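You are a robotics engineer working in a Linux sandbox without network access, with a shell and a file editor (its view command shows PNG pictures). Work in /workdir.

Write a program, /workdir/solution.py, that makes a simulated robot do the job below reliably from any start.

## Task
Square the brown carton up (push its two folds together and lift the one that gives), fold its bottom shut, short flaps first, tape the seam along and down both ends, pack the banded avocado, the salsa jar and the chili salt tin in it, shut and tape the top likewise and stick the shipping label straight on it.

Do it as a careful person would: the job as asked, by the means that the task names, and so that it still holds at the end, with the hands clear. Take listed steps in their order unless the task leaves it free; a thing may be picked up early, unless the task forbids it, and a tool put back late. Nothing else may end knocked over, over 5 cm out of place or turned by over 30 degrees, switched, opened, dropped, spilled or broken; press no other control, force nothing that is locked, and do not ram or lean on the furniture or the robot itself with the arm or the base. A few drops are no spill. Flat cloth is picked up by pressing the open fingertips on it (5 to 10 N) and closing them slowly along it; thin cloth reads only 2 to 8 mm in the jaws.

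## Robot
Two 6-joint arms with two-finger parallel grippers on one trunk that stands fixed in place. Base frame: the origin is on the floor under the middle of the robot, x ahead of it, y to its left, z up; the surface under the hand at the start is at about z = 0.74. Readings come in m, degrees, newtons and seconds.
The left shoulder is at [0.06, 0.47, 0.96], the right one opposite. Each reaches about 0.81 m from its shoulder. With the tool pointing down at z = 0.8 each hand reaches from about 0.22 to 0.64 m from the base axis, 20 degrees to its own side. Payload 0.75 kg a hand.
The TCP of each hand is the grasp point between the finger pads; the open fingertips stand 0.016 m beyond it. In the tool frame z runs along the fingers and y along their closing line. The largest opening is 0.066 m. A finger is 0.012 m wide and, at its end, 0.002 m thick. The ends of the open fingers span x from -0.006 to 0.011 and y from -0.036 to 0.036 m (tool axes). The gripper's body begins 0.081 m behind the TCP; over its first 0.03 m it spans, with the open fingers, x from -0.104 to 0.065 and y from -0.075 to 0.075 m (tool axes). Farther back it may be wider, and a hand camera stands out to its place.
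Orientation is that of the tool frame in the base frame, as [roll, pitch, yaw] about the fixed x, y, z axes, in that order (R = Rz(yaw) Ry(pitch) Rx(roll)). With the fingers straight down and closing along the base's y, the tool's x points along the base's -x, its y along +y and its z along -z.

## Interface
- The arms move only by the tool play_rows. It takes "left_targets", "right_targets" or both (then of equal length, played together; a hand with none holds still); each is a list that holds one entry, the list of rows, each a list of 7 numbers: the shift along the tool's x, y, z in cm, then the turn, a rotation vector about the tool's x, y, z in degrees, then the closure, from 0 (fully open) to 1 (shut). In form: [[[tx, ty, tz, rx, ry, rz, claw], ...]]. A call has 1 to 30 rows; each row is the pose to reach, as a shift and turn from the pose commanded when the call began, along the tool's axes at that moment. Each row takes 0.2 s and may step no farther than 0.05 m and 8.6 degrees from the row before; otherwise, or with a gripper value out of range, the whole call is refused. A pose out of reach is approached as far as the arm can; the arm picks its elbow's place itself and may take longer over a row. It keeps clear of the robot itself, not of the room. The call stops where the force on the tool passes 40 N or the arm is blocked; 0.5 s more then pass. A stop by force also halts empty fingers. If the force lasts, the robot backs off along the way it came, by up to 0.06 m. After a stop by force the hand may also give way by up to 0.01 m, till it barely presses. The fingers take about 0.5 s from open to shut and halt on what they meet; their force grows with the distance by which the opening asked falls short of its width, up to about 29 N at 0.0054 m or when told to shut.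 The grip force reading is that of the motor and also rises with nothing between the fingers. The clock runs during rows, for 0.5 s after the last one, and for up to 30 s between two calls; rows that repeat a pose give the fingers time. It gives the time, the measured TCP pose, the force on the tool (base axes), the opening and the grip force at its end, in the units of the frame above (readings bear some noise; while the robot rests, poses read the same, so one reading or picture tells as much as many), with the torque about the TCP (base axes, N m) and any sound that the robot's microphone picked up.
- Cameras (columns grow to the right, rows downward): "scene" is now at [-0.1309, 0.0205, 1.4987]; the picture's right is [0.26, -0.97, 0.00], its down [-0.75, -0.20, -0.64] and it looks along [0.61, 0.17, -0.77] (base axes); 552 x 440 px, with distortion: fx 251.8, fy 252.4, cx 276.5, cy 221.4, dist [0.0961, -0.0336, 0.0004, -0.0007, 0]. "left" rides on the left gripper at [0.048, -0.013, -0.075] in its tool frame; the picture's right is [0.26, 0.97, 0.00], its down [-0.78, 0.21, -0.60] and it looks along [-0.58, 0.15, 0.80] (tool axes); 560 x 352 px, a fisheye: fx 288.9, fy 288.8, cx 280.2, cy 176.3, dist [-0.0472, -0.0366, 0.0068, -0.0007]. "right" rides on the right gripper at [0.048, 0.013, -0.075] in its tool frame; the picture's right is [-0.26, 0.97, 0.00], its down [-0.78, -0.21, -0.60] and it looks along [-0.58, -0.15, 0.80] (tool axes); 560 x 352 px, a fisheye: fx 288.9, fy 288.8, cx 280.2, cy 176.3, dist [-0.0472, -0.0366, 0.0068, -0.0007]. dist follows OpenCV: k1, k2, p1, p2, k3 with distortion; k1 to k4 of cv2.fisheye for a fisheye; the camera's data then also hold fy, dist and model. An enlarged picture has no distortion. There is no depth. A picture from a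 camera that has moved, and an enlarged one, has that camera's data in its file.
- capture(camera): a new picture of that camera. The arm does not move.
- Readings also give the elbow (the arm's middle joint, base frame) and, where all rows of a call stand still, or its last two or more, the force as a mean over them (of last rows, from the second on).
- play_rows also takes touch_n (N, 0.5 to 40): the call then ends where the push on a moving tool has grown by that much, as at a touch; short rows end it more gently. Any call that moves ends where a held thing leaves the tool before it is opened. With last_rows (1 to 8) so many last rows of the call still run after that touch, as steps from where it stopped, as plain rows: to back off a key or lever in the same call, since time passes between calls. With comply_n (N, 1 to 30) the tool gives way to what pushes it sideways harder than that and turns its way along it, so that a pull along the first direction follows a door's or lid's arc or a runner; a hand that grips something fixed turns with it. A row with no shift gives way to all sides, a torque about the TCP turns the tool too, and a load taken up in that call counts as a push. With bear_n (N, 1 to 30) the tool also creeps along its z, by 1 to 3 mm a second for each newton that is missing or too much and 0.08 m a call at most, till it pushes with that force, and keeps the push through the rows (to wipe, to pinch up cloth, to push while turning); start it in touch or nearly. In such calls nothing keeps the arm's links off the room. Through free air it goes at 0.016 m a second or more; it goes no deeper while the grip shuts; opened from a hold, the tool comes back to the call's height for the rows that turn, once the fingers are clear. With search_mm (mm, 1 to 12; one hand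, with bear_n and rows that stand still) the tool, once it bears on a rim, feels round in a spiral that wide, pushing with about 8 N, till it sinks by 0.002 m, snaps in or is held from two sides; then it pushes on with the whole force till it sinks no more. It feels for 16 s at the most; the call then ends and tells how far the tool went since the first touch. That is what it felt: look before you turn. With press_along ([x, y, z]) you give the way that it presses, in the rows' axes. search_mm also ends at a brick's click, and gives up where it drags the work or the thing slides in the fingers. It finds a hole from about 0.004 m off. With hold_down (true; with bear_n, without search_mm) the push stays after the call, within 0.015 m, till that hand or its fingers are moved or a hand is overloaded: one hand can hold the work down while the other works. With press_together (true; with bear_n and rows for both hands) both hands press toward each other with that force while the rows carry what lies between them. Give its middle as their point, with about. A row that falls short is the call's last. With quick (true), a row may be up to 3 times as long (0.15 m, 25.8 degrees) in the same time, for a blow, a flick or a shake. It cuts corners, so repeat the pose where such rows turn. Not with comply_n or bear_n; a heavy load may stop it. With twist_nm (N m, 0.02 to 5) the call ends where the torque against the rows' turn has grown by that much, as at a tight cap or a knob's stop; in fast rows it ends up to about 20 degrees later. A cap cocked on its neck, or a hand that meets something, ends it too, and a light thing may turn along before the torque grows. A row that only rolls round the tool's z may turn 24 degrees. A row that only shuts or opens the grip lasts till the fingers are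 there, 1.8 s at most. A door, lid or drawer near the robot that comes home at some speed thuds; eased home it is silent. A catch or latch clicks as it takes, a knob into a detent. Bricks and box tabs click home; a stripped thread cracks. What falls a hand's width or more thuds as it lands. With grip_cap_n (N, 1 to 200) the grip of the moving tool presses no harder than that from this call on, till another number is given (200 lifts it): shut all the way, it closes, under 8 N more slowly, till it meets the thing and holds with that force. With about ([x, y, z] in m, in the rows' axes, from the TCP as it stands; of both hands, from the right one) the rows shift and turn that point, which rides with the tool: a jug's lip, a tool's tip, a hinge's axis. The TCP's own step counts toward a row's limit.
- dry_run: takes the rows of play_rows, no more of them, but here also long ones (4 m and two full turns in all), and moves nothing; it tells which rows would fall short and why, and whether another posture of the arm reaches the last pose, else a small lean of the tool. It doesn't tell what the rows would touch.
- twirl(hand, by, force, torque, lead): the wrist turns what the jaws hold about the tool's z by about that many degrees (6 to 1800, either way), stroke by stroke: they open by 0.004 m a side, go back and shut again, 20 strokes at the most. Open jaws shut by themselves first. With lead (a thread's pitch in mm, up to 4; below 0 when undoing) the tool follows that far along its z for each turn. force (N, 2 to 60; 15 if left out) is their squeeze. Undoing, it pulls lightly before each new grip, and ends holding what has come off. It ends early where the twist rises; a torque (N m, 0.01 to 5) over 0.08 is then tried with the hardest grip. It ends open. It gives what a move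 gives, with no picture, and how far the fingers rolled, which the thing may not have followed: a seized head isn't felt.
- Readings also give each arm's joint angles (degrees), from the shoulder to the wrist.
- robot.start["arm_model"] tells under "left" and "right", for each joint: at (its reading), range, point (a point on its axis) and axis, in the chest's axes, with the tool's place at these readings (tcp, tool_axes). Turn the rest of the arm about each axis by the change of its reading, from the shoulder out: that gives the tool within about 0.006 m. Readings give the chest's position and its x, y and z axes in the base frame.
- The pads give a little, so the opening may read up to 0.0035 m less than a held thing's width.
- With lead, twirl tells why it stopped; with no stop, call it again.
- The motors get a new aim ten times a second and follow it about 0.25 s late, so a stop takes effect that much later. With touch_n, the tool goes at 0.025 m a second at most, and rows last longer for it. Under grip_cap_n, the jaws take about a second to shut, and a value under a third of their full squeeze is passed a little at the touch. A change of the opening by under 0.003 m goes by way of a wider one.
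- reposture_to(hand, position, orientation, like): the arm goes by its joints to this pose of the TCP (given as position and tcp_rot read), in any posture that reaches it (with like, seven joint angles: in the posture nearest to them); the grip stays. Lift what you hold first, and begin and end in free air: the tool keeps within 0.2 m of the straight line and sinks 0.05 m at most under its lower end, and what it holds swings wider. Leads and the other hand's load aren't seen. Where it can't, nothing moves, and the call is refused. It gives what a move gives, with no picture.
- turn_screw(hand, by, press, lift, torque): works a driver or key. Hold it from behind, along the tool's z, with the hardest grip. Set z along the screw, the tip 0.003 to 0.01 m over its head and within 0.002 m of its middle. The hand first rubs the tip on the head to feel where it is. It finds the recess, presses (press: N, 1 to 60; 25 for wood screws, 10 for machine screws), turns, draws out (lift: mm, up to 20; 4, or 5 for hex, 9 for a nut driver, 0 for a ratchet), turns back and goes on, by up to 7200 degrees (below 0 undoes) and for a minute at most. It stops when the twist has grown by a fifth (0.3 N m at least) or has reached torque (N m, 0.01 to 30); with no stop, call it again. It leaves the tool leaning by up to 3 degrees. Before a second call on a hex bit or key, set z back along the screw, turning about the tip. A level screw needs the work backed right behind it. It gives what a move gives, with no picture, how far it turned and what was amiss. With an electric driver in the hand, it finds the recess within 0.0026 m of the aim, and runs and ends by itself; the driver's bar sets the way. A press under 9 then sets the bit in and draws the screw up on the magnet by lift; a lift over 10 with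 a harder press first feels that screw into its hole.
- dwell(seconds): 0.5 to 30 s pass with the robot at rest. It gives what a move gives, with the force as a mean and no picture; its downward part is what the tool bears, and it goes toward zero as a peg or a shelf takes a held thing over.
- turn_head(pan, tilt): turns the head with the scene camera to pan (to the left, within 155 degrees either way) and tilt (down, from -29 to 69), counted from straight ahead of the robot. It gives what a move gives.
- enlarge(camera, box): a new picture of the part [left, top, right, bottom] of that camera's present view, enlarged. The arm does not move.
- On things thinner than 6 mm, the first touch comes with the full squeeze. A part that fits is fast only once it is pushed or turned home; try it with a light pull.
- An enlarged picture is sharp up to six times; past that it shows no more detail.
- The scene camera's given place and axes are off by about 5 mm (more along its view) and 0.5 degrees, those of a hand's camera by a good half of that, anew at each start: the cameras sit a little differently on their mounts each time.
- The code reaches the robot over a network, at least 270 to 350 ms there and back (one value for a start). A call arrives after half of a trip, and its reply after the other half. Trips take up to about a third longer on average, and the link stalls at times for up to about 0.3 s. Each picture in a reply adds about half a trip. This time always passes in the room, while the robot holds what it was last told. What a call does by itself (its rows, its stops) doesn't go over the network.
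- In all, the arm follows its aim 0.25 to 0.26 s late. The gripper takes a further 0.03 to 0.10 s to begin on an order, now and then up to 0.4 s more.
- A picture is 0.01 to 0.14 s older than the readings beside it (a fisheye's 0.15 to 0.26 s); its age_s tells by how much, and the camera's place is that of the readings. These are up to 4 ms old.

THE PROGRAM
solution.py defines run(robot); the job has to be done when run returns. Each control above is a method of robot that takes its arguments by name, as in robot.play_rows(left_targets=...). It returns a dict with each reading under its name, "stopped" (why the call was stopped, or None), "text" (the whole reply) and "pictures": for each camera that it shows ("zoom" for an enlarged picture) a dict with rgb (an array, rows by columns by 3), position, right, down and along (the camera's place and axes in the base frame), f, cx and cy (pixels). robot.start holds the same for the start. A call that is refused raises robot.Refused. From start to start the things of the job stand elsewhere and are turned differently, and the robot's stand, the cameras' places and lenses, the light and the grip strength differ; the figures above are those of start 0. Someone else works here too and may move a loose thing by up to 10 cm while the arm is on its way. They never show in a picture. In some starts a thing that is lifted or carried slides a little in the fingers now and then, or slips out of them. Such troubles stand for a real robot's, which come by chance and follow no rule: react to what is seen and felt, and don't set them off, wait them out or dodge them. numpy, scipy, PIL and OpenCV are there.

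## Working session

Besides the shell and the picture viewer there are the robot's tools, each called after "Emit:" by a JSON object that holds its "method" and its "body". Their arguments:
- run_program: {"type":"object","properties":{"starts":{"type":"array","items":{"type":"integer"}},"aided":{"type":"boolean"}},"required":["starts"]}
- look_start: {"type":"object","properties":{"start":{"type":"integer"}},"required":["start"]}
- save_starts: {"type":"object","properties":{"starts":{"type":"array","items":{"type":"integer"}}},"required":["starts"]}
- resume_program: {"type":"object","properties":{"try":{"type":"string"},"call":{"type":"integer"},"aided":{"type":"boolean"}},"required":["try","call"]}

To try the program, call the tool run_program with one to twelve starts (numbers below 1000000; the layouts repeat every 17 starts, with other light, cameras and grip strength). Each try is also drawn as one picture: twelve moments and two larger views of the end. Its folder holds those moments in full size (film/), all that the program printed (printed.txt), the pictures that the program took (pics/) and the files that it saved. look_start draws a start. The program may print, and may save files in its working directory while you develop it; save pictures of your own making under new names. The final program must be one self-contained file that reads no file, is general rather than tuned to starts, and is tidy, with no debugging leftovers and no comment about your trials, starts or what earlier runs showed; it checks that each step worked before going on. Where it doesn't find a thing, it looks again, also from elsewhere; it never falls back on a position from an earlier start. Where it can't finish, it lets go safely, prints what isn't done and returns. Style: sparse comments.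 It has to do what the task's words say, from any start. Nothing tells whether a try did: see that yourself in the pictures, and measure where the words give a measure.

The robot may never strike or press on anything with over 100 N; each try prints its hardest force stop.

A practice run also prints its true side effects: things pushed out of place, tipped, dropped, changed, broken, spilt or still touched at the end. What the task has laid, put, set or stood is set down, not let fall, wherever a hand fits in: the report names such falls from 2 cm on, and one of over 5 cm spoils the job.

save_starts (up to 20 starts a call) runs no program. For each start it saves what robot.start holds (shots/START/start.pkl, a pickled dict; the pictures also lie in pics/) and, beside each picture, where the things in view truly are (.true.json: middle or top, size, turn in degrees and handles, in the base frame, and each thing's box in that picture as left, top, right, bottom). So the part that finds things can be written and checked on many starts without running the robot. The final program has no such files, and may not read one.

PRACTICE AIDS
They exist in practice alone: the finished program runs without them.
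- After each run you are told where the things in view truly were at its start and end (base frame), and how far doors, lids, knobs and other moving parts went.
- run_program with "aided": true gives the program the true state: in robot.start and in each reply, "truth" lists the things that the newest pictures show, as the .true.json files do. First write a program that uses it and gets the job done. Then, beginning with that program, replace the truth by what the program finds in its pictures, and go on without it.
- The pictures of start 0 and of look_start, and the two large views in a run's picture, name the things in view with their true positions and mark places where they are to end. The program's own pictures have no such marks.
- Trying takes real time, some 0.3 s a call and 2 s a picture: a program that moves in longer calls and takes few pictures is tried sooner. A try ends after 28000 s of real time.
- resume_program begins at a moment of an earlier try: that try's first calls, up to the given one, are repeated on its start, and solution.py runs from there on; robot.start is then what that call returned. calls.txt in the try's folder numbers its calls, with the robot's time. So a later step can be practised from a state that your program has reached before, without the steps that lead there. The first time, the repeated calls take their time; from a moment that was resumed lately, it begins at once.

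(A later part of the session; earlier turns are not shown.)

```bash
cd /workdir; cat src/a_core.py
```

```text
import cv2
import numpy as np
from scipy.optimize import least_squares
from scipy.spatial.transform import Rotation

X, Y, Z = np.eye(3)
HANDS = ('left', 'right')
TABLE = 0.74
TIP = np.array([0.0038, 0, 0.0163])
JAWS = 0.066


class Failed(Exception):
    pass


# ---------------------------------------------------------------- geometry

def vec(*v):
    return np.array(v, float)


def norm(v):
    return float(np.linalg.norm(v))


def unit(v):
    return np.asarray(v, float) / norm(v)


def turn(rotvec):
    return Rotation.from_rotvec(rotvec, degrees=True).as_matrix()


def rotvec(R):
    return Rotation.from_matrix(R).as_rotvec(degrees=True)


def rz(angle):
    return turn(Z * angle)


def cos(angle):
    return np.cos(np.radians(angle))


def sin(angle):
    return np.sin(np.radians(angle))


def heading(v):
    return float(np.degrees(np.arctan2(v[1], v[0])))


def wrap(angle, period=360):
    return (angle + period / 2) % period - period / 2


def soft(error, scale):
    """Residuals that count less and less beyond scale."""
    return error / (1 + (error / scale) ** 2) ** 0.25


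def tool(azimuth, tilt, roll=0):
    """Fingers lean by tilt from straight down toward azimuth; at roll 0 they close level."""
    return rz(azimuth) @ turn(-Y * tilt) @ np.diag([-1., 1, -1]) @ rz(roll)


def at_tip(point, R, gap=None, push=None):
    return np.asarray(point, float) - R @ TIP, R, gap, push


# ---------------------------------------------------------------- arms

SHOULDER = {'left': vec(0.06, 0.47, 0.96), 'right': vec(0.06, -0.47, 0.96)}
SENSE = {'left': vec(-1, 1, 1, -1, 1, -1), 'right': np.ones(6)}
LOW, HIGH = vec(-175, -104, 2, -175, -105, -175), vec(175, 70, 178, 175, 126, 175)
STIFFNESS, FRICTION = vec(75, 260, 260, 55, 110, 20), vec(0.05, 0.7, 0.5, 0.2, 0.2, 0.15)
UPPER_ARM, FOREARM, HAND = vec(0.05955, 0, 0.3), 0.3, 0.1996
FLANGE = turn(Y * 90)
ASIDE = vec(0, -30, 115)


def forward(hand, q):
    """TCP, tool axes and Jacobian at the joint angles q."""
    q = q * SENSE[hand]
    waist = rz(q[0])
    fore = waist @ turn(Y * (q[1] + q[2] - 90))
    rolled = fore @ turn(X * q[3])
    bent = rolled @ turn(Y * q[4])
    base = SHOULDER[hand]
    elbow = base + waist @ turn(Y * q[1]) @ UPPER_ARM
    wrist = elbow + fore[:, 0] * FOREARM
    p = wrist + bent[:, 0] * HAND
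    axes = np.array([Z, waist[:, 1], waist[:, 1], fore[:, 0], rolled[:, 1], bent[:, 0]])
    arms = p - np.array([base, base, elbow, wrist, wrist, wrist])
    return p, bent @ turn(X * q[5]) @ FLANGE, np.c_[np.cross(axes, arms), axes].T * SENSE[hand]


def inverse(hand, p, R, near=None):
    """Joint angles for a pose (the wrist posture nearest to near), or None beyond reach."""
    d = p - R[:, 2] * HAND - SHOULDER[hand]
    upper, span = norm(UPPER_ARM), norm(d)
    if not 0.05 < span < upper + FOREARM:
        return None
    crank = np.degrees(np.arctan2(UPPER_ARM[0], UPPER_ARM[2]))
    inner = np.degrees(np.arccos((upper ** 2 + FOREARM ** 2 - span ** 2) / (2 * upper * FOREARM)))
    lift = np.degrees(np.arctan2(np.hypot(d[0], d[1]), d[2])
                      - np.arccos((upper ** 2 + span ** 2 - FOREARM ** 2) / (2 * upper * span)))
    arm = [heading(d), lift - crank, 180 - inner + crank]
    M = (rz(arm[0]) @ turn(Y * (arm[1] + arm[2] - 90))).T @ R @ FLANGE.T
    a, b, c = np.degrees([np.arctan2(M[1, 0], -M[2, 0]), np.arccos(np.clip(M[0, 0], -1, 1)),
                          np.arctan2(M[0, 1], M[0, 2])])
    q = vec(*arm, a, b, c) * SENSE[hand]
    return q if near is None else min(q, flipped(q), key=lambda q: np.abs(q - near).sum())


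def flipped(q):
    return vec(*q[:3], wrap(q[3] + 180), -q[4], wrap(q[5] + 180))


def in_range(q, margin=0):
    return q is not None and (q > LOW + margin).all() and (q < HIGH - margin).all()


def between(a, b, t):
    return a[0] + t * (b[0] - a[0]), a[1] @ turn(t * rotvec(a[1].T @ b[1]))


def joint_way(hand, a, b):
    """Poses from joint angles a to b; where the wrist passes through straight, it alone moves."""
    stops, way = [a, b], []
    if a[4] * b[4] < 0:
        stops[1:1] = [np.r_[(a + b)[:4] / 2, 15 * np.sign(q[4]), (a + b)[5] / 2] for q in (a, b)]
    for a, b in zip(stops, stops[1:]):
        fine = [forward(hand, a + t * (b - a))[:2] for t in np.linspace(0, 1, 21)]
        rows = max(max(norm(q - p) / 0.04, norm(rotvec(R.T @ S)) / 7) for (p, R), (q, S) in zip(fine, fine[1:]))
        way += [forward(hand, a + t * (b - a))[:2] for t in np.linspace(0, 1, int(20 * rows) + 2)[1:]]
    return way


def posture(hand, way, now=None):
    """The first joint angles with which the arm follows way best, and its least margin (degrees) on it."""
    poses = way[:1]
    for a, b in zip(way, way[1:]):
        n = int(max(norm(b[0] - a[0]) / 0.04, norm(rotvec(a[1].T @ b[1])) / 10)) + 1
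        poses += [between(a, b, k / n) for k in range(1, n + 1)]
    plain = [inverse(hand, *pose[:2]) for pose in poses]
    if any(q is None for q in plain):
        return None, -180
    options = []
    for first in (plain[0], flipped(plain[0])):
        qs = [first]
        for q in plain[1:]:
            qs.append(min(q, flipped(q), key=lambda q: np.abs(q - qs[-1]).sum()))
        qs = np.array(qs)
        jump = np.abs(np.diff(qs, axis=0)).max(initial=0)
        options.append((first, min((qs - LOW).min(), (HIGH - qs).min(), qs[:, 2].min() - 12, 60 - jump)))
    return max(options, key=lambda o: o[1] if now is None else min(o[1], 15) - np.abs(o[0] - now).max() / 100)


def lattice(*spans):
    """Points (m) that fill a box given by its three spans in mm."""
    ticks = [np.linspace(a, b, int(np.ceil(abs(b - a) / 16)) + 1) for a, b in spans]
    return np.stack(np.meshgrid(*ticks), -1).reshape(-1, 3) / 1000


HAND_BODY = np.vstack([lattice((-18, 18), (-76, 76), (-70, -100)), lattice((45, 65), (-23, 23), (-65, -85)),
                       lattice((-80, -55), (-21, 21), (-86, -86)), lattice((-110, -80), (-21, 21), (-92, -138)),
                       lattice((-35, 35), (-35, 35), (-110, -190))])
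FINGER = np.vstack([lattice(xs, ys, (z, z)) for xs, ys, z in (
    ((-1.5, 9.1), (0.7, 0.7), 16.3), ((-6.5, 11.4), (2, 7.5), 2), ((-11.6, 13.6), (3, 14), -12),
    ((-19, 20), (4, 18), -30), ((-26, 26), (5, 22), -48))])


def hand_points(p, R, gap=None):
    finger = FINGER + Y * (JAWS if gap is None else gap) / 2
    return p + np.vstack([HAND_BODY, finger, finger * vec(1, -1, 1)]) @ R.T


def stretch(hand, p, R):
    return norm(p - R[:, 2] * HAND - SHOULDER[hand])


class Block:
    def __init__(self, centre, axes, size):
        self.centre, self.axes, self.half = centre, axes, np.asarray(size) / 2

    def distance(self, points):
        d = np.abs((points - self.centre) @ self.axes) - self.half
        return np.linalg.norm(np.maximum(d, 0), axis=-1) + np.minimum(d.max(-1), 0)


def sag_torque(hand, q):
    """Joint torques of that part of the arm's weight which its motors leave uncompensated."""
    p, R, J = forward(hand, q)
    waist, wrist = rz(q[0] * SENSE[hand][0]), p - R[:, 2] * HAND
    elbow = SHOULDER[hand] + waist @ turn(Y * q[1]) @ UPPER_ARM
    pivots = np.array([SHOULDER[hand]] * 2 + [elbow] + [wrist] * 3)
    masses = ((0.46, 0.6 * elbow + 0.4 * SHOULDER[hand], 2), (0.42, 0.62 * wrist + 0.38 * elbow, 3),
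              (0.48, wrist + R[:, 2] * 0.11, 6))
    return sum(9.81 * m * (np.cross(c - pivots, Z) * J[3:].T).sum(1) * (np.arange(6) < n) for m, c, n in masses)


class Arm:
    """Where an arm is wanted (goal, jaws, push) and what its soft joints have to be told for that."""

    def __init__(self, hand):
        self.hand, self.offset, self.drag, self.trim = hand, np.zeros(6), np.zeros(6), np.zeros(6)
        self.push, self.load, self.lever = np.zeros(3), (0, np.zeros(3)), TIP
        self.held = np.zeros((0, 3))
        self.goal = self.command = self.jaws = self.q = self.aim = None

    def told(self, q, push):
        p, R, J = forward(self.hand, q)
        weight = Z * 9.81 * self.load[0]
        wrench = np.r_[push + weight, np.cross(R @ self.lever, push) + np.cross(R @ self.load[1], weight)]
        aim = q + np.degrees((J.T @ wrench + sag_torque(self.hand, q)) / STIFFNESS) + self.trim
        if self.aim is not None:
            self.drag = np.clip(self.drag + 12 * (aim - self.aim), -FRICTION, FRICTION)
        self.q, self.aim = q, aim
        return aim + self.drag - self.offset


class Rig:
    """The two arms in true coordinates."""

    def __init__(self, robot):
        self.robot, self.reply, self.ceiling = robot, robot.start, 0.84
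        self.arms = {h: Arm(h) for h in HANDS}
        for h, arm in self.arms.items():
            self.adopt(h)
            arm.jaws = self.gap(h)

    def call(self, name, **args):
        reply = getattr(self.robot, name)(**args)
        if 'left_position' in reply:
            self.reply = reply
        return reply

    def reading(self, hand):
        R = Rotation.from_euler('xyz', self.reply[hand + '_tcp_rot'], degrees=True).as_matrix()
        return np.array(self.reply[hand + '_position']), R

    def joints(self, hand):
        coarse = np.delete(np.array(self.reply[hand + '_joint angles'], float), 2)
        p, R, J = forward(hand, coarse)
        seen_p, seen_R = self.reading(hand)
        error = np.r_[seen_p - p, np.radians(rotvec(seen_R @ R.T)) * 0.05]
        J = J * vec(1, 1, 1, 0.05, 0.05, 0.05)[:, None]
        return coarse + np.degrees(np.linalg.solve(J.T @ J + 1e-2 * np.eye(6), J.T @ error))

    def pose(self, hand):
        return forward(hand, self.joints(hand) + self.arms[hand].offset)[:2]

    def tip(self, hand):
        p, R = self.pose(hand)
        return p + R @ TIP

    def goal(self, hand):
        return self.arms[hand].goal

    def force(self, hand):
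        return np.array(self.reply[hand + '_contact_force'])

    def gap(self, hand):
        return self.reply[hand + '_finger_gap']

    def adopt(self, hand):
        """After a stop the robot holds the measured pose as its command."""
        arm = self.arms[hand]
        arm.command, arm.goal, arm.push = self.reading(hand), self.pose(hand), np.zeros(3)
        arm.q, arm.aim, arm.drag = self.joints(hand) + arm.offset, None, np.zeros(6)

    def reposture(self, hand, p, R, like=None):
        arm, q = self.arms[hand], inverse(hand, p, R, like)
        if not in_range(q):
            raise Failed(f'the {hand} hand cannot reach {np.round(p, 2)}')
        arm.trim, arm.push = np.zeros(6), np.zeros(3)
        q = arm.told(q, arm.push)
        arm.command, arm.goal = forward(hand, q)[:2], (np.array(p, float), R)
        angles = Rotation.from_matrix(arm.command[1]).as_euler('xyz', degrees=True)
        if self.call('reposture_to', hand=hand, position=arm.command[0].tolist(), orientation=angles.tolist(),
                     like=np.insert(q, 2, 0).tolist())['stopped']:
            self.adopt(hand)
            raise Failed(f'the {hand} arm was stopped on its way')

    def lowest(self, hand, p, R):
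        return np.vstack([hand_points(p, R), p + self.arms[hand].held @ R.T])[:, 2].min()

    def raised(self, hand, p, R):
        """The pose lifted until the hand is over everything on the table, and drawn in where that is out of reach."""
        p = p + Z * max(0, self.ceiling + 0.015 - self.lowest(hand, p, R))
        while stretch(hand, p, R) > 0.596:
            p = p + unit((SHOULDER[hand] - p + R[:, 2] * HAND) * vec(1, 1, 0)) * 0.005
        return p, R

    def swing(self, hand, q):
        """Goes to the joint angles q, by way of the arm's own side if the hand would dip on the direct way."""
        arm = self.arms[hand]
        way = joint_way(hand, arm.q, q)
        if min(self.lowest(hand, *pose) for pose in way) < self.ceiling:
            stops = [arm.q, np.r_[ASIDE, arm.q[3:]], np.r_[ASIDE, q[3:]], q]
            way = [pose for a, b in zip(stops, stops[1:]) for pose in joint_way(hand, a, b)]
        arm.trim = np.zeros(6)
        if not self.play({hand: [(*pose, arm.jaws, np.zeros(3)) for pose in way]}):
            raise Failed(f'the {hand} arm was stopped on its way')
        if np.abs(self.joints(hand) + arm.offset - q).max() > 30:
            self.reposture(hand, *forward(hand, q)[:2], q)

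    def rise(self, hand):
        self.move(**{hand: self.raised(hand, *self.goal(hand))})

    def enter(self, hand, way):
        """Goes over everything to the first pose of way, in the posture that suits the rest of it."""
        q, margin = posture(hand, [self.raised(hand, *way[0][:2])] + way, self.arms[hand].q)
        if margin < 0:
            raise Failed(f'the {hand} hand cannot work at {np.round(way[0][0], 2)}')
        self.rise(hand)
        self.swing(hand, q)
        self.move(**{hand: way[0]})

    def park(self, *hands):
        for hand in hands:
            self.rise(hand)
            self.swing(hand, np.r_[ASIDE, 0, 85, 0])

    def play(self, rows, **options):
        """Plays rows of (TCP, axes, jaw gap, push) per hand; tells whether all of them ran."""
        for h in rows:
            for p, R, *_ in rows[h]:
                if inverse(h, p, R) is None:
                    raise Failed(f'the {h} hand cannot reach {np.round(p, 2)}')
        for first in range(0, len(next(iter(rows.values()))), 30):
            args = {}
            for h in rows:
                arm, targets = self.arms[h], []
                p0, R0 = arm.command
                for p, R, arm.jaws, arm.push in rows[h][first:first + 30]:
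                    arm.goal = p, R
                    arm.command = p, R = forward(h, arm.told(inverse(h, p, R, arm.q), arm.push))[:2]
                    targets.append([*(R0.T @ (p - p0) * 100).tolist(), *rotvec(R0.T @ R).tolist(),
                                    float(np.clip(1 - arm.jaws / JAWS, 0, 1))])
                args[h + '_targets'] = [targets]
            reply = self.call('play_rows', **args, **options)
            if reply['stopped'] or 'out of reach' in reply['text'] or 'now the measured' in reply['text']:
                for h in rows:
                    self.adopt(h)
                return False
        return True

    def move(self, step=0.025, swing=6, rows=1, **args):
        """Straight moves through waypoints (TCP, axes, gap, push) per hand; None keeps the first three."""
        ways = {h: args.pop(h) for h in HANDS if h in args}
        ways = {h: w if isinstance(w, list) else [w] for h, w in ways.items()}
        now = {h: (*self.goal(h), self.arms[h].jaws, self.arms[h].push) for h in ways}
        path = {h: [] for h in ways}
        for k in range(max(map(len, ways.values()))):
            then, n = {}, rows
            for h, way in ways.items():
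                given = (*(way[k] if k < len(way) else ()), None, None, None, None)
                then[h] = [old if new is None else new for old, new in zip((*now[h][:3], np.zeros(3)), given)]
                n = max(n, np.ceil(norm(then[h][0] - now[h][0]) / step), np.ceil(norm(then[h][3] - now[h][3]) / 5),
                        np.ceil(norm(rotvec(now[h][1].T @ then[h][1])) / swing))
            for h in ways:
                (p0, R0, g0, f0), (p1, R1, g1, f1) = now[h], then[h]
                for t in np.arange(1, n + 1) / n:
                    path[h].append((p0 + t * (p1 - p0), R0 @ turn(t * rotvec(R0.T @ R1)),
                                    g0 + t * (g1 - g0), f0 + t * (f1 - f0)))
            now = then
        return self.play(path, **args)

    def shift(self, hand, by, push=None, **options):
        return self.move(**{hand: (self.goal(hand)[0] + by, None, None, push)}, **options)

    def settle(self, *hands, tolerance=0.0015):
        """Trims the commands until hands that are in free air stand at their goals."""
        for _ in range(3):
            off = [h for h in hands if norm(self.goal(h)[0] - self.pose(h)[0]) > tolerance]
            for h in off:
                arm = self.arms[h]
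                arm.trim += 0.8 * (arm.q - self.joints(h) - arm.offset)
            if not off or not self.move(**{h: () for h in off}):
                break

    def lag(self, hand):
        return self.goal(hand)[0] - self.pose(hand)[0]

    def feel(self, hand, way, force, most, step=0.005, lag=0.003):
        """Steps along way until the hand lags behind, then rests there with that force."""
        free = self.lag(hand) @ way
        for _ in range(int(most / step)):
            if not self.shift(hand, way * step, step=0.003) or self.lag(hand) @ way > free + lag:
                p = self.goal(hand)[0] - way * (self.lag(hand) @ way)
                self.move(**{hand: (p, None, None, way * force)})
                return True
        return False
```

```bash
cd /workdir; cat src/b_camera.py src/c_calib.py src/f_flaps.py
```

```text
# ---------------------------------------------------------------- pictures

class View:
    def __init__(self, picture, correction=np.zeros(6)):
        self.data, self.rgb = picture, picture['rgb'].astype(np.float32)
        self.f, self.centre = picture['f'], vec(picture['cx'], picture['cy'])
        self.size = vec(*picture['rgb'].shape[1::-1])
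        self.correct(correction)

    def correct(self, correction):
        d = self.data
        self.axes = turn(correction[:3]) @ np.c_[d['right'], d['down'], d['along']]
        self.origin = np.array(d['position']) + correction[3:]

    def project(self, points):
        """Pixels of points; lens distortion is left out, since only enlarged pictures are measured."""
        v = (np.asarray(points) - self.origin) @ self.axes
        return self.centre + self.f * v[..., :2] / v[..., 2:]

    def ray(self, pixels):
        xy = (np.asarray(pixels, float) - self.centre) / self.f
        return np.concatenate([xy, np.ones_like(xy[..., :1])], -1) @ self.axes.T

    def lift(self, pixels, height):
        d = self.ray(pixels)
        return self.origin + d * (height - self.origin[2]) / d[..., 2:]

    def metres_per_pixel(self, point):
        return (point - self.origin) @ self.axes[:, 2] / self.f


def sample(image, pixels):
    flat = np.asarray(pixels, np.float32).reshape(1, -1, 2)
    parts = [cv2.remap(image, flat[:, i:i + 30000], None, cv2.INTER_LINEAR, borderMode=cv2.BORDER_REPLICATE)[0]
             for i in range(0, flat.shape[1], 30000)]
    return np.concatenate(parts).reshape(*np.shape(pixels)[:-1], *image.shape[2:])


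class Eye:
    """The head camera, with the error of its mount taken out."""

    def __init__(self, rig):
        self.rig, self.correction = rig, np.zeros(6)
        rig.call('turn_head', pan=-10, tilt=48)
        self.whole = rig.call('capture', camera='scene')['pictures']['scene']

    def look(self, point, radius):
        w = self.whole
        v = (point - w['position']) @ np.c_[w['right'], w['down'], w['along']]
        xy = v[:2] / v[2]
        r2 = xy @ xy
        middle = vec(w['cx'], w['cy']) + w['f'] * xy * (1 + w['dist'][0] * r2 + w['dist'][1] * r2 ** 2)
        size = vec(*w['rgb'].shape[1::-1])
        half = np.minimum(size / size[1] * radius * w['f'] / v[2], size / 2)
        middle = np.clip(middle, half, size - half)
        box = [int(round(c)) for c in (*(middle - half), *(middle + half))]
        return View(self.rig.call('enlarge', camera='scene', box=box)['pictures']['zoom'], self.correction)


# ---------------------------------------------------------------- calibration

PARK = {'left': (vec(0.25, 0.45, 1.04), tool(0, 0)), 'right': (vec(0.25, -0.48, 1.04), tool(0, 0))}
SHOW_POSES = {
    'left': [(0.26, 0.14, 0.92, 160, 45, -160), (0.38, -0.08, 0.90, -110, 50, 0), (0.23, -0.12, 1.05, -110, 60, 0),
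             (0.25, -0.21, 0.98, -110, 70, -90), (0.23, -0.17, 1.07, -110, 100, -160),
             (0.39, -0.15, 0.92, -90, 85, -130), (0.29, 0.14, 0.89, -90, 50, -110), (0.24, 0.14, 0.96, -130, 80, -120)],
    'right': [(0.29, -0.28, 0.87, 160, 35, 30), (0.39, -0.29, 0.88, 140, 35, 10), (0.22, -0.20, 1.03, 80, 55, -40),
              (0.22, 0.04, 1.01, 160, 80, 10), (0.26, 0.14, 0.95, 130, 55, 100), (0.31, 0.14, 0.90, 120, 60, 120),
              (0.32, -0.25, 0.94, 140, 75, 130), (0.39, -0.26, 0.93, 70, 75, 120)]}
FINGER_END = np.array([(x, y, 16.3) for x in (-1.5, 9.1) for y in (0.3, 1.1)]
                      + [(x, y, -12) for x in (-11.6, 13.6) for y in (2.7, 14.4)]) / 1000


def finger_ends(gap):
    """Corners of the ends of both fingers in tool axes, the four at the tip first."""
    return (FINGER_END + Y * gap / 2) * vec([1, 1, 1], [1, -1, 1])[:, None]


def finger_outline(view, p, R, gap):
    """Points of the fingers' outline in tool axes, with their outward normals in the picture."""
    points, normals = [], []
    for corners in finger_ends(gap):
        uv = view.project(p + corners @ R.T)
        hull = cv2.convexHull(uv.astype(np.float32), returnPoints=False)[:, 0]
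        for a, b in zip(hull, np.roll(hull, -1)):
            length = norm(uv[b] - uv[a])
            if min(a, b) < 4 and length > 4:
                n = vec(uv[b, 1] - uv[a, 1], uv[a, 0] - uv[b, 0]) / length
                for t in np.linspace(0.15, 0.85, 5 if length > 15 else 2):
                    points.append(corners[a] + t * (corners[b] - corners[a]))
                    normals.append(n * np.sign(n @ (uv[a] - uv.mean(0))))
    return np.array(points), np.array(normals)


class Sighting:
    """One picture of a hand's open fingers."""

    def __init__(self, hand, q, gap, view):
        self.hand, self.q, self.gap, self.view = hand, q, gap, view
        warm = np.log(view.rgb[..., 0] - 0.5 * view.rgb[..., 2] + 30)
        self.image = cv2.GaussianBlur(warm, (0, 0), 1.2)
        self.points = self.normals = self.found = None

    def pixels(self, x):
        self.view.correct(x[12:])
        p, R, _ = forward(self.hand, self.q + (x[:6] if self.hand == 'left' else x[6:12]))
        return self.view.project(p + self.points @ R.T)

    def search(self, x, reach, each):
        """Finds the outline within reach (m) of where x puts it, as a whole or point by point."""
        self.view.correct(x[12:])
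        p, R, _ = forward(self.hand, self.q + (x[:6] if self.hand == 'left' else x[6:12]))
        self.points, self.normals = finger_outline(self.view, p, R, self.gap)
        self.scale = self.view.metres_per_pixel(p)
        uv, n, span = self.pixels(x), self.normals, reach / self.scale
        if each:
            tried = uv + np.arange(-span, span, 0.25)[:, None, None] * n
            rise = sample(self.image, tried + 1.5 * n) - sample(self.image, tried - 1.5 * n)
            self.found, self.weight = tried[rise.argmax(0), np.arange(len(uv))], rise.max(0) > 0.2
        else:
            grid = np.arange(-span, span, 2)
            tried = uv + np.stack(np.meshgrid(grid, grid), -1).reshape(-1, 1, 2)
            rise = np.clip(sample(self.image, tried + 5 * n) - sample(self.image, tried - 5 * n), -0.6, 0.6)
            self.found, self.weight = tried[rise.mean(1).argmax()], np.full(len(uv), 1.0)

    def errors(self, x):
        return ((self.pixels(x) - self.found) * self.normals).sum(1) * self.scale * 1000 * self.weight


def fit_offsets(sightings):
    """Joint offsets of both arms and the camera's correction that explain the sightings."""
    spread = np.r_[[1, 1, 1, 2.5, 2.5, 2.5] * 2, [0.4] * 3, [0.004] * 3]
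    x = np.zeros(18)
    for reach, each in ((0.04, False), (0.012, False), (0.004, True), (0.003, True)):
        for s in sightings:
            s.search(x, reach, each)
        x = least_squares(lambda x: np.concatenate([0.2 * soft(s.errors(x), 1.5) for s in sightings] + [x / spread]),
                          x, x_scale=spread, ftol=1e-4).x
    agree = np.concatenate([(np.abs(s.errors(x)) < 1.5) & s.weight for s in sightings])
    return x, agree.mean()


def calibrate(rig, eye):
    sightings = []
    for hand in HANDS:
        for *p, azimuth, tilt, roll in SHOW_POSES[hand]:
            try:
                rig.reposture(hand, vec(*p), tool(azimuth, tilt, roll))
            except rig.robot.Refused:
                continue
            sightings.append(Sighting(hand, rig.joints(hand), rig.gap(hand), eye.look(rig.tip(hand), 0.075)))
        rig.reposture(hand, *PARK[hand])
    x, agreement = fit_offsets(sightings)
    if agreement < 0.5:
        raise Failed('the fingers were not seen well enough to guide the arms')
    rig.arms['left'].offset, rig.arms['right'].offset, eye.correction = np.split(x, 3)
    for hand in HANDS:
        rig.move(**{hand: PARK[hand]})


# ---------------------------------------------------------------- the standing carton's flaps

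LENGTH, WIDTH, WALL, FLAP, CARD = 0.2, 0.14, 0.102, 0.07, 0.0035
SHORT_DROP = 0.004
UNDERSIDE = vec(0.012, 0, -0.004)


class Carton:
    """Middle of the rim; u runs along the seam away from the robot, n across it to the left."""

    def __init__(self, centre, yaw, skew=0):
        self.centre, self.yaw, self.skew = centre, yaw, skew
        self.u, self.n = rz(yaw)[:, 0], rz(yaw)[:, 1]

    def at(self, along, across=0, up=0):
        return self.centre + self.u * along + self.n * across + Z * up

    def hinge(self, name):
        """Middle of a flap's hinge and the level direction in which the flap folds."""
        if name in ('near', 'far'):
            side = 1 if name == 'far' else -1
            return self.at(side * LENGTH / 2, 0, -SHORT_DROP), rz(self.skew) @ self.u * -side
        side = 1 if name == 'left' else -1
        return self.at(0, side * WIDTH / 2), self.n * -side

    def on_flap(self, name, angle, radius, off=0):
        """A point over the outer face of a flap that is folded in by angle, and that face's normal."""
        hinge, inward = self.hinge(name)
        normal = Z * sin(angle) - inward * cos(angle)
        return hinge + (inward * sin(angle) + Z * cos(angle)) * radius + normal * (CARD + off), normal


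def short_flap_pose(carton, hand, angle, off=0, force=0):
    name = 'near' if hand == 'left' else 'far'
    point, normal = carton.on_flap(name, angle, 0.045, off + 0.003)
    first, last = ((-10, 55, -60), (-20, 38, -60)) if hand == 'left' else ((-25, 33, 30), (10, 25, 60))
    swerve, tilt, roll = first + np.subtract(last, first) * np.clip(angle / 115, 0, 1)
    R = tool(heading(carton.hinge(name)[1]) + swerve, tilt, roll)
    return at_tip(point, R, 0, -normal * force)


def fold_short_flaps(rig, carton):
    """Both hands bend the short flaps far in, each taking the other's push."""
    for h in HANDS:
        rig.enter(h, [short_flap_pose(carton, h, -8, 0.015)] + [short_flap_pose(carton, h, a) for a in (0, 60, 130)])
    rig.move(**{h: [short_flap_pose(carton, h, a, 0, min(5, a / 10)) for a in range(0, 136, 15)] for h in HANDS},
             step=0.008)
    rig.call('dwell', seconds=8)
    rig.move(**{h: [short_flap_pose(carton, h, a, 0.004) for a in range(120, 44, -25)] for h in HANDS}, step=0.01)
    for h in HANDS:
        rig.rise(h)


def edge_pose(carton, hand, angle, over=0, force=0):
    """The finger's underside lies on a long flap's edge and pins the carton down while it drags the flap in."""
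    point = carton.on_flap(hand, angle, FLAP)[0] + Z * over
    along, swerve = (-0.04, 25) if hand == 'left' else (0, 0)
    R = tool(heading(carton.hinge(hand)[1]) + swerve, np.interp(angle, (60, 90), (62, 57)))
    contact = UNDERSIDE + Z * np.interp(angle, (55, 90), (0, 0.026))
    return point + carton.u * along - R @ contact, R, 0, -Z * force


def fold_long_flap(rig, carton, hand, to):
    rig.enter(hand, [edge_pose(carton, hand, 0, 0.02)] + [edge_pose(carton, hand, a) for a in (0, 45, 90)])
    rig.settle(hand)
    rig.move(**{hand: [edge_pose(carton, hand, a, 0, 6) for a in np.linspace(0, to, 7)]}, step=0.007)


def leave_long_flap(rig, carton, hand):
    rig.move(**{hand: [edge_pose(carton, hand, a, 0.004) for a in (75, 60, 45)] + [edge_pose(carton, hand, 40, 0.02)]},
             step=0.008)
    rig.rise(hand)


def fold_first_long_flap(rig, carton):
    """The right hand keeps the short flaps down, or the long one would jam on their edges."""
    R = tool(carton.yaw + 90, 3, 180)
    rig.enter('right', [at_tip(carton.at(0, -0.03, 0.045), R, JAWS), at_tip(carton.at(0, -0.03, -0.012), R)])
    rig.settle('right')
    rig.move(right=[at_tip(carton.at(0, -0.03, 0.012), R),
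                    at_tip(carton.at(0, -0.03, -0.012), R, 0.06, -Z * 3)], step=0.008)
    fold_long_flap(rig, carton, 'left', 65)
    rig.rise('right')
    rig.move(left=[edge_pose(carton, 'left', a, 0, 8) for a in (78, 90)], step=0.007)
    leave_long_flap(rig, carton, 'left')


def hold_flaps_shut(rig, carton):
    R = tool(carton.yaw - 20, 45)
    rig.enter('left', [at_tip(carton.at(-0.06, 0, 0.065), R, JAWS), at_tip(carton.at(-0.06), R)])
    rig.settle('left')
    rig.move(left=at_tip(carton.at(-0.06, 0, 0.007), R, JAWS, -Z * 15), step=0.006)
```

```bash
cd /workdir; cat src/dev.py dev/gun0.py dev/box0.py dev/aid.py dev/t.py; cat dry.py; for r in 031 032 037 050; do echo "#### $r"; sed -n '/^def run/,$p' runs/${r}_start0/solution.py; done
```

```text
# ================= development only
import pickle, os, copy
np.set_printoptions(precision=4,suppress=True,linewidth=170)
LOG=open('log.txt','w') if os.environ.get('OFFLINE') is None else None
def fm(v,n=0,k=1): return '('+','.join('%.*f'%(n,x*k) for x in v)+')'
def mm(v): return fm(v,0,1000)
def log(*a): print(*a,file=LOG,flush=True)
DRY=False; TRUTH={}; SNAP=[]; MEM={}; NCALL=[0]
_call=Rig.call
def call(self,name,**args):
    r=_call(self,name,**args); NCALL[0]+=1
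    if 'truth' in r:
        [TRUTH.pop(k) for k in list(TRUTH) if 'carton' in k]; TRUTH.update({t['name']:t for t in r['truth']})
    t=[l[:220] for l in r['text'].split('\n') if l.strip() and not l.startswith(('left_','right_','time','chest','head','right joints','left joints')) and 'truth' not in l and not l.startswith('stops so far')]
    if t and name not in('enlarge','capture'): log('   #%d'%NCALL[0],*t[:3])
    if 'left_position' in r: pickle.dump((name,args,{k:v for k,v in r.items() if k not in('pictures',)},{h:(a.q,a.aim,a.drag,a.trim,a.push,a.offset) for h,a in self.arms.items()}),open('hist.pkl','ab'))
    return r
Rig.call=call
def mark(name,rig,eye,*more):
    "state for resuming after the call just made"
    st={k:v for k,v in rig.__dict__.items() if k!='robot'}; st['reply']={k:v for k,v in rig.reply.items() if k!='pictures'}; st['arms']={h:dict(a.__dict__) for h,a in rig.arms.items()}
    pickle.dump((st,eye.correction,eye.whole,[{k:v for k,v in m.__dict__.items() if k not in('rig','eye')} for m in more],NCALL[0],dict(TRUTH)),open('mark_%s.pkl'%name,'wb'))
    log('MARK',name,'call',NCALL[0],'t',rig.reply['time_s'])
def resume(robot,run,name):
    st,corr,whole,more,n,T=pickle.load(open('/workdir/runs/%s/mark_%s.pkl'%(run,name),'rb'))
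    rig=Rig.__new__(Rig); A={h:Arm(h) for h in HANDS}
    for h in HANDS: A[h].__dict__.update(st['arms'][h])
    rig.robot=robot; rig.ceiling=.84; rig.__dict__.update(st); rig.arms=A; eye=Eye.__new__(Eye); eye.rig=rig; eye.correction=corr; eye.whole=whole; NCALL[0]=n
    f='/workdir/runs/030_%s/D.pkl'%run.split('_')[1]
    if os.path.exists(f): TRUTH.update({k:v for k,v in pickle.load(open(f,'rb'))[1].items() if 'carton' not in k})
    TRUTH.update(T)
    return rig,eye,more
def tr(n): return TRUTH.get(n)
def angles():
    s=''
    for n,t in TRUTH.items():
        if n=='brown carton': s='C%s y%.0f t%.0f'%(mm(t['centre']),t['yaw'],t['tilt'])+s
        elif n.endswith('wall'):
            if 'w=' not in s: s+=' w=%.0f'%(180-t['now'] if 'back' in n else t['now'])
        elif n.endswith('flap') and abs(t['now'])>1.5: s+=' %s%s=%.0f'%(n.split()[2][0].replace('b','k'),n.split()[3][0],t['now'])
    return s
def brief(rig,tag='',hands=HANDS):
    log(tag,*[h[0]+mm(rig.tip(h))+'e'+mm(rig.pose(h)[0]-rig.goal(h)[0])+'F'+fm(rig.force(h)) for h in hands],angles())
def away(rig):
    rig.call('turn_head',pan=-100,tilt=-25); rig.call('capture',camera='scene')
def shot(eye,name,p,r=0.15):
    v=eye.look(np.array(p,float),r); cv2.imwrite('s_%s.png'%name,(255*(v.rgb[...,::-1]/255)**.75).astype(np.uint8)); return v
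def handshot(rig,h,name):
    p=rig.call('capture',camera=h)['pictures'][h]; cv2.imwrite('s_%s.png'%name,p['rgb'][...,::-1]); return p
def begin(robot):
    rig=Rig(robot)
    for h in HANDS: rig.reposture(h,*PARK[h])
    eye=Eye(rig); calibrate(rig,eye); log([a.offset.round(1) for a in rig.arms.values()],eye.correction); eye.look(vec(.42,-.12,.76),.5); mark('cal',rig,eye); return rig,eye
def guntrue(R0):
    t=tr('red tape gun'); c=vec(*t['centre']); h=vec(*t['handles'][0])-c
    def f(v):
        R=turn(v)@R0
        return np.r_[(R@vec(-0.093,-0.0175,0)-h)*1000,np.degrees(np.arccos(min(1,R[2,2])))-t['tilt'],v*.05]
    return c,turn(least_squares(f,np.zeros(3)).x)@R0
GRIP=vec(-0.052,-0.0175,-0.001); ROLLER=vec(0.1415,-0.0505,0); HOLD=[tool(0,40)]; NOSE=[HOLD[0].T@(ROLLER-GRIP)]
def gunR(az,phi):
    m=rz(az)[:,0]; return np.c_[-Z,-m,np.cross(Z,m)]@rz(-phi)
def gunP(P,RG): R=RG@HOLD[0]; return (np.array(P)-R@NOSE[0],R)
def gunlog(rig,tag,ref=None):
    p,R=rig.pose('right'); RG=R@HOLD[0].T; x=(); f=(lambda P:mm(P)) if ref is None else (lambda P:mm((P-ref[0])@ref[1]))
    if tr('red tape gun'):
        c,Rt=guntrue(RG); x=('true',f(c+Rt@ROLLER),'dR',fm(rotvec(RG.T@Rt)),'grip',mm(Rt.T@(p-c)))
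    log(tag,'goal',f(rig.goal('right')[0]+rig.goal('right')[1]@NOSE[0]),'est',f(p+R@NOSE[0]),*x,'F',fm(rig.force('right')),'gap %.1f'%(rig.gap('right')*1000),angles()[:22])
def gunfix(rig):
    p,R=rig.pose('right'); c,Rt=guntrue(R@HOLD[0].T); HOLD[0]=Rt.T@R; NOSE[0]=R.T@(c+Rt@ROLLER-p); rig.arms['right'].lever=NOSE[0]
def boxtrue(rig,eye,p):
    eye.look(vec(*p),.3)
    W=[tr('brown carton %s wall'%n) for n in('left','right','back')]
    log('  truth',*[(n[13:],t['centre'],t.get('pivot'),t.get('axis'),t.get('now')) for n,t in TRUTH.items() if n.startswith('brown carton') and 'pivot' in t and ('bottom' in n)])
def carry(rig,frames,B0,squeeze=6,**kw):
    c0,R0=B0; way={}
    for h,s in zip(HANDS,(1,-1)):
        p,R=rig.goal(h); way[h]=[(c+Rb@R0.T@(p-c0),Rb@R0.T@R,None,Rb[:,0]*s*squeeze) for c,Rb in frames]
    return rig.move(**way,**kw)
def clampway(h,frames,point,floor=.82,angles=(0,15,30,45,60,75,90),verbose=0):
    s=1 if h=='left' else -1; c0,R0=frames[0]; u=R0[:,0]; out=[]
    for a in angles:
      for tilt in (50,60,70,80):
        for roll in (0,180):
            R=turn(u*a)@tool(heading(u*s),tilt,roll); g=at_tip(point,R)
            way=[(g[0]-s*u*.03+Z*.05,R)]+[(c+M@R0.T@(g[0]-c0),M@R0.T@R) for c,M in frames]
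            low=min(hand_points(*w)[:len(HAND_BODY),2].min() for w in way)-floor
            q,m=posture(h,way); out.append((min(m,low*1000+5),m,low,a,tilt,roll,way))
    out.sort(key=lambda o:-o[0])
    if verbose: [print(h,fm(o[:2]),'%.3f'%o[2],o[3:6]) for o in out[:6]]
    return out[0][-1]
def truebox():
    "centre, axes (u,v,n) from the truth"
    g=lambda n:vec(*tr('brown carton '+n)['centre'])
    l,r=g('left wall'),g('right wall'); c=(l+r)/2; u=unit(r-l)
    v=unit(g('left wall')-vec(*tr('brown carton left bottom flap')['pivot'])) if tr('brown carton left bottom flap') else None
    return c,u,v
def tb(tag):
    try: c,u,v=truebox(); log('   ',tag,'c',mm(c),'u',fm(u,2),'v',fm(v,2),angles())
    except Exception as e: log('   ',tag,'no truth',e,angles())
def grabgun(rig,eye):
    eye.look(vec(.45,-.48,.77),.2); t=tr('red tape gun'); RG=rz(t['yaw']); p=vec(*t['centre'])+RG@GRIP; R=RG@tool(0,36)
    rig.enter('right',[(p-R[:,2]*.08,R,JAWS),(p,R)]); rig.move(right=(p,R),step=.01); rig.settle('right')
    rig.move(right=(None,None,0),rows=5); rig.move(right=(),rows=2); log('gap',rig.gap('right'))
    rig.arms['right'].load=(.3,HOLD[0].T@(vec(.02,0,0)-GRIP)); rig.move(right=(p+Z*.06,RG@HOLD[0]),step=.01); brief(rig,'gun up',['right']); gunlog(rig,'held')
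    return p,R
WORK=vec(.41,-.17,0)
def stood(eye,c=WORK):
    eye.look(vec(c[0],c[1],.87),.3); g=lambda n:vec(*tr('brown carton '+n)['centre'])
    l,r=g('left wall'),g('right wall'); c=(l+r)/2; u=unit((r-l)*vec(1,1,0)); s=1 if u@rz(-30)[:,0]>0 else -1; u=u*s
    up=c[2]>.83; w=tr('brown carton left wall')['now']; c[2]+=.051
    k=Carton(c,heading(u),(90-w)*(-1 if up else 1)); log('   carton',mm(c),'yaw %.1f skew %.1f'%(k.yaw,k.skew),angles()); return k
def run(robot):
    rig,eye,_=resume(robot,'050_start0','up'); carton=stood(eye)
    for h in HANDS:
        rig.enter(h, [short_flap_pose(carton, h, -8, 0.015)] + [short_flap_pose(carton, h, a) for a in (0, 60, 130)]); brief(rig,h)
    shot(eye,'0',carton.centre,.2)
    for a in range(0, 61, 15):
        rig.move(**{h: short_flap_pose(carton, h, a, 0, min(5, a / 10)) for h in HANDS},step=0.008)
        if a in(15,45): shot(eye,'a%d'%a,carton.centre,.2)
        brief(rig,a)
    away(rig)
"kinematic dry run of solution.py: ideal arms, truth frozen"
import os,sys,shutil; shutil.rmtree('/tmp/dry',ignore_errors=True); os.makedirs('/tmp/dry'); src=open('/workdir/solution.py').read(); os.chdir('/tmp/dry')
exec(compile(src,'/workdir/solution.py','exec'))
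class Robot:
    class Refused(Exception): pass
def fake(self,name,**a):
    r=dict(self.reply); r.update(stopped=None,text=''); r.pop('truth',None); NCALL[0]+=1
    for h in HANDS:
        arm=self.arms[h]; T=a.get(h+'_targets')
        if T:
            last=np.zeros(7)
            for t in np.array(T[0]):
                if norm(t[:3]-last[:3])>5 or norm(rotvec(turn(last[3:6]).T@turn(t[3:6])))>8.6: log('!! STEP',h,NCALL[0],t-last)
                last=t
            if not in_range(arm.q): log('!! RANGE',h,NCALL[0],arm.q)
        if T or a.get('hand')==h:
            q=arm.q-arm.offset; p,R,_=forward(h,q)
            r[h+'_position']=p; r[h+'_tcp_rot']=Rotation.from_matrix(R).as_euler('xyz',degrees=True); r[h+'_joint angles']=np.insert(q,2,0); r[h+'_finger_gap']=arm.jaws
    self.reply=r
    if name in('enlarge','capture'):
        d=dict(rgb=np.zeros((20,20,3),np.uint8),f=1,cx=0,cy=0,right=X,down=Y,along=Z,position=Z*2); return dict(r,pictures={k:d for k in('zoom','scene','left','right')})
    return r
_enter=Rig.enter
def enter(self,h,way):
    W=[self.raised(h,*way[0][:2])]+way; q,m=posture(h,W,self.arms[h].q); st=max(stretch(h,*w[:2]) for w in way)
    log('!!' if m<8 or st>.59 else '  ','enter',h,'margin %.0f stretch %.3f'%(m,st),'q',fm(q) if q is not None else None)
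    if m<8:
        for w in W: q=inverse(h,*w[:2],q); log('!!     %.3f'%stretch(h,*w[:2]),fm(q) if q is not None else None)
    return _enter(self,h,way)
Rig.enter=enter
DRY=True; Rig.call=fake; Rig.feel=lambda *a,**k:True
try: run(Robot())
except Failed as e: print('FAILED',e)
finally: print(*[l for l in open('log.txt') if '!!' in l or len(sys.argv)>1][:40],'calls',NCALL[0])
#### 031
def run(robot):
    rig,eye,_=resume(robot,'030_start0','cal')
    C=tr('brown carton'); c=vec(*C['centre'][:2],TABLE); yaw=C['yaw']; u=rz(yaw)[:,0]
    RL,RR=tool(yaw,21),tool(yaw+180,35,90); a,b=c-0.1*u,c+0.24*u
    eye.look(c,.35)
    rig.reposture('left',*at_tip(a-.02*u+Z*.12,RL)[:2]); rig.reposture('right',*at_tip(b+.015*u+Z*.12,RR)[:2])
    rig.move(left=at_tip(a-.017*u+Z*.04,RL),right=at_tip(b+.015*u+Z*.05,RR,.011))
    rig.move(left=at_tip(a-.017*u+Z*.014,RL),right=at_tip(b+.015*u+Z*.016,RR),step=.01); brief(rig,'lo')
    log(rig.feel('right',-Z,2,.03),rig.feel('left',-Z,2,.03)); brief(rig,'down')
    rig.shift('left',u*.012,step=.004); rig.move(left=(rig.pose('left')[0],None,None,-Z*20)); brief(rig,'anchor')
    log(rig.feel('right',-u,4,.08,step=.012,lag=.02)); 
    P=rig.goal('right')[0]; brief(rig,'in')
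    rig.move(right=(None,None,None,-Z*2-u*14)); brief(rig,'push')
    shot(eye,'0l',a,.06); shot(eye,'0r',b,.06); eye.look(c,.35)
    p=rig.pose('right')[0]; P=P+u*((p-P)@u)
    for h in (.0,.005,.010,.02):
        rig.move(right=(P+Z*h,None,None,-u*14+Z*1),step=.003); brief(rig,'lift')
    if tr('brown carton left wall')['now']<4 and 0: return
    H=P-u*.14; p,R=rig.goal('left'); L=p+R@HEEL
    for w in (15,30,45,60,72,82):
        r=u*cos(w)+Z*sin(w); d=unit(u*.2+r*.14); F=np.interp(w,(15,45,90),(13,11,7))
        s=u*np.interp(w,(30,72),(0,.06)); R=tool(yaw,max(21,w-38))
        rig.move(right=(H+r*.14+s,None,None,-d*F-r*2),left=(L+s-R@HEEL,R,None,-Z*20 if w<40 else -Z*5+u*7),step=.008); brief(rig,w)
    shot(eye,'a',c+Z*.08,.25); MEM.update(H=H+s,u=u,c=c); pickle.dump(MEM,open('H.pkl','wb')); mark('w82',rig,eye)
    away(rig)
#### 032
def run(robot):
    rig,eye,_=resume(robot,'031_start0','w82'); M=pickle.load(open('/workdir/runs/031_start0/H.pkl','rb')); u,c=M['u'],M['c']
    eye.look(c,.35); brief(rig,'go')
    P=rig.pose('right')[0]; H=P-Z*.14
    rig.move(right=(P,None,None,-Z*14-u*5),rows=3); brief(rig,'press')
    rig.shift('left',-u*.01+Z*.005); brief(rig,'off')
    rig.shift('left',[-u*.03+Z*.12][0]); rig.shift('left',-u*.15+Z*.08); brief(rig,'off')
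    for w in (100,110,120,130):
        r=u*cos(w)+Z*sin(w); t=-u*sin(w)+Z*cos(w)
        rig.move(right=(H+r*.14,None,None,-r*np.interp(w,(90,130),(14,8))+t*5),step=.008); brief(rig,w)
    shot(eye,'a',c+Z*.08,.25)
    for w in (120,110,100,90,80):
        r=u*cos(w)+Z*sin(w); t=-u*sin(w)+Z*cos(w)
        rig.move(right=(H+r*.142,None,None,-r*1),step=.008); brief(rig,w)
    rig.shift('right',u*.03+Z*.05); brief(rig,'free')
    rig.call('dwell',seconds=10); shot(eye,'b',c+Z*.08,.25); brief(rig,'10s')
    mark('sq',rig,eye)
    away(rig)
#### 037
def run(robot):
    rig,eye,_=resume(robot,'032_start0','sq'); eye.look(vec(.36,-.12,.8),.3)
    C=tr('brown carton'); yaw=C['yaw']; u,v=rz(yaw)[:,0],rz(yaw)[:,1]; R0=rz(yaw)
    c=truebox()[0]; hinge=vec(*tr('brown carton back bottom flap')['pivot']); log(c,hinge)
    c1=vec(.38,-.15,0); best=[]
    for roll in(90,-90):
        way=[]
        for a in(0,15,30,45,60,75,90):
            M=turn(-u*a); t=np.interp(a,(0,90),(66,-5)); R=tool(yaw+90,t,roll); k=min(1,a/30)
            cc=c*(1-k)+k*c1; cc[2]=TABLE+.121*sin(a)+.0735*cos(a)+k*.02
            way.append(at_tip(cc+M@(hinge-c)-R[:,2]*.025,R)[:2])
        pre=(way[0][0]-v*.06-Z*.004,way[0][1]); best.append((posture('right',[pre]+way)[1],roll,pre,way))
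    m,roll,pre,way=max(best,key=lambda b:b[0]); log(m,roll)
    rig.shift('right',Z*.05); rig.enter('right',[(pre[0]+Z*.06,pre[1]),pre]+way)
    rig.move(right=(*pre,JAWS)); rig.move(right=(way[0][0]-Z*.004,)); brief(rig,'in'); shot(eye,'a',c,.25)
    rig.move(right=(*way[0],0),rows=5); rig.move(right=(),rows=2); brief(rig,'shut'); log(rig.gap('right')); tb('')
    for k in(2,4,6):
        rig.move(right=way[k-1:k+1]); brief(rig,k); shot(eye,'b%d'%k,c1+Z*.88,.25); tb('')
    for k in range(2): rig.call('dwell',seconds=5); tb('dwell')
    rig.move(right=(way[-1][0]-Z*.023,tool(yaw+90,0,roll)),step=.004); brief(rig,'down'); tb('')
    rig.move(right=(None,None,.03),rows=4); rig.shift('right',Z*.08); brief(rig,'free')
    shot(eye,'c',c1+Z*.88,.25); tb(''); boxtrue(rig,eye,c1+Z*.88); mark('up',rig,eye)
    away(rig)
#### 050
def run(robot):
    rig,eye,_=resume(robot,'032_start0','sq'); eye.look(vec(.36,-.12,.8),.3)
    C=tr('brown carton'); yaw=C['yaw']; u,v=rz(yaw)[:,0],rz(yaw)[:,1]
    c=truebox()[0]; hinge=vec(*tr('brown carton back bottom flap')['pivot']); way=[]; roll=-90
    for a in(0,15,30,45,60,75,90):
        M=turn(-u*a); t=np.interp(a,(0,90),(66,0)); R=tool(yaw+90,t,roll); k=min(1,a/30); W=rz((-30-yaw)*max(0,a-30)/60)
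        cc=c*(1-k)+k*WORK; cc[2]=TABLE+.121*sin(a)+.0735*cos(a)+k*.02
        way.append(at_tip(cc+W@(M@(hinge-c)-R[:,2]*.025),W@R)[:2])
    pre=(way[0][0]-v*.06-Z*.004,way[0][1])
    rig.shift('right',Z*.05); rig.enter('right',[(pre[0]+Z*.06,pre[1]),pre]+way)
    rig.move(right=(*pre,JAWS)); rig.move(right=(way[0][0]-Z*.004,))
    rig.move(right=(*way[0],0),rows=5); rig.move(right=(),rows=2)
    rig.move(right=way[1:]); rig.move(right=(way[-1][0]-Z*.015,),step=.004); brief(rig,'down')
    rig.move(right=(None,None,.03),rows=4); rig.ceiling=.995; rig.rise('right')
    k=stood(eye); log(tr('brown carton right bottom flap')); mark('up',rig,eye)
    if DRY: k=Carton(WORK+Z*.912,-30); globals()['stood']=lambda e:k
    fold_short_flaps(rig,k); k=stood(eye); mark('short',rig,eye)
    fold_first_long_flap(rig,k); k=stood(eye)
    fold_long_flap(rig,k,'right',90); leave_long_flap(rig,k,'right'); k=stood(eye); mark('long',rig,eye)
    hold_flaps_shut(rig,k); shot(eye,'a',k.centre,.2); k=stood(eye); brief(rig,'hold'); mark('held',rig,eye)
    away(rig)
```

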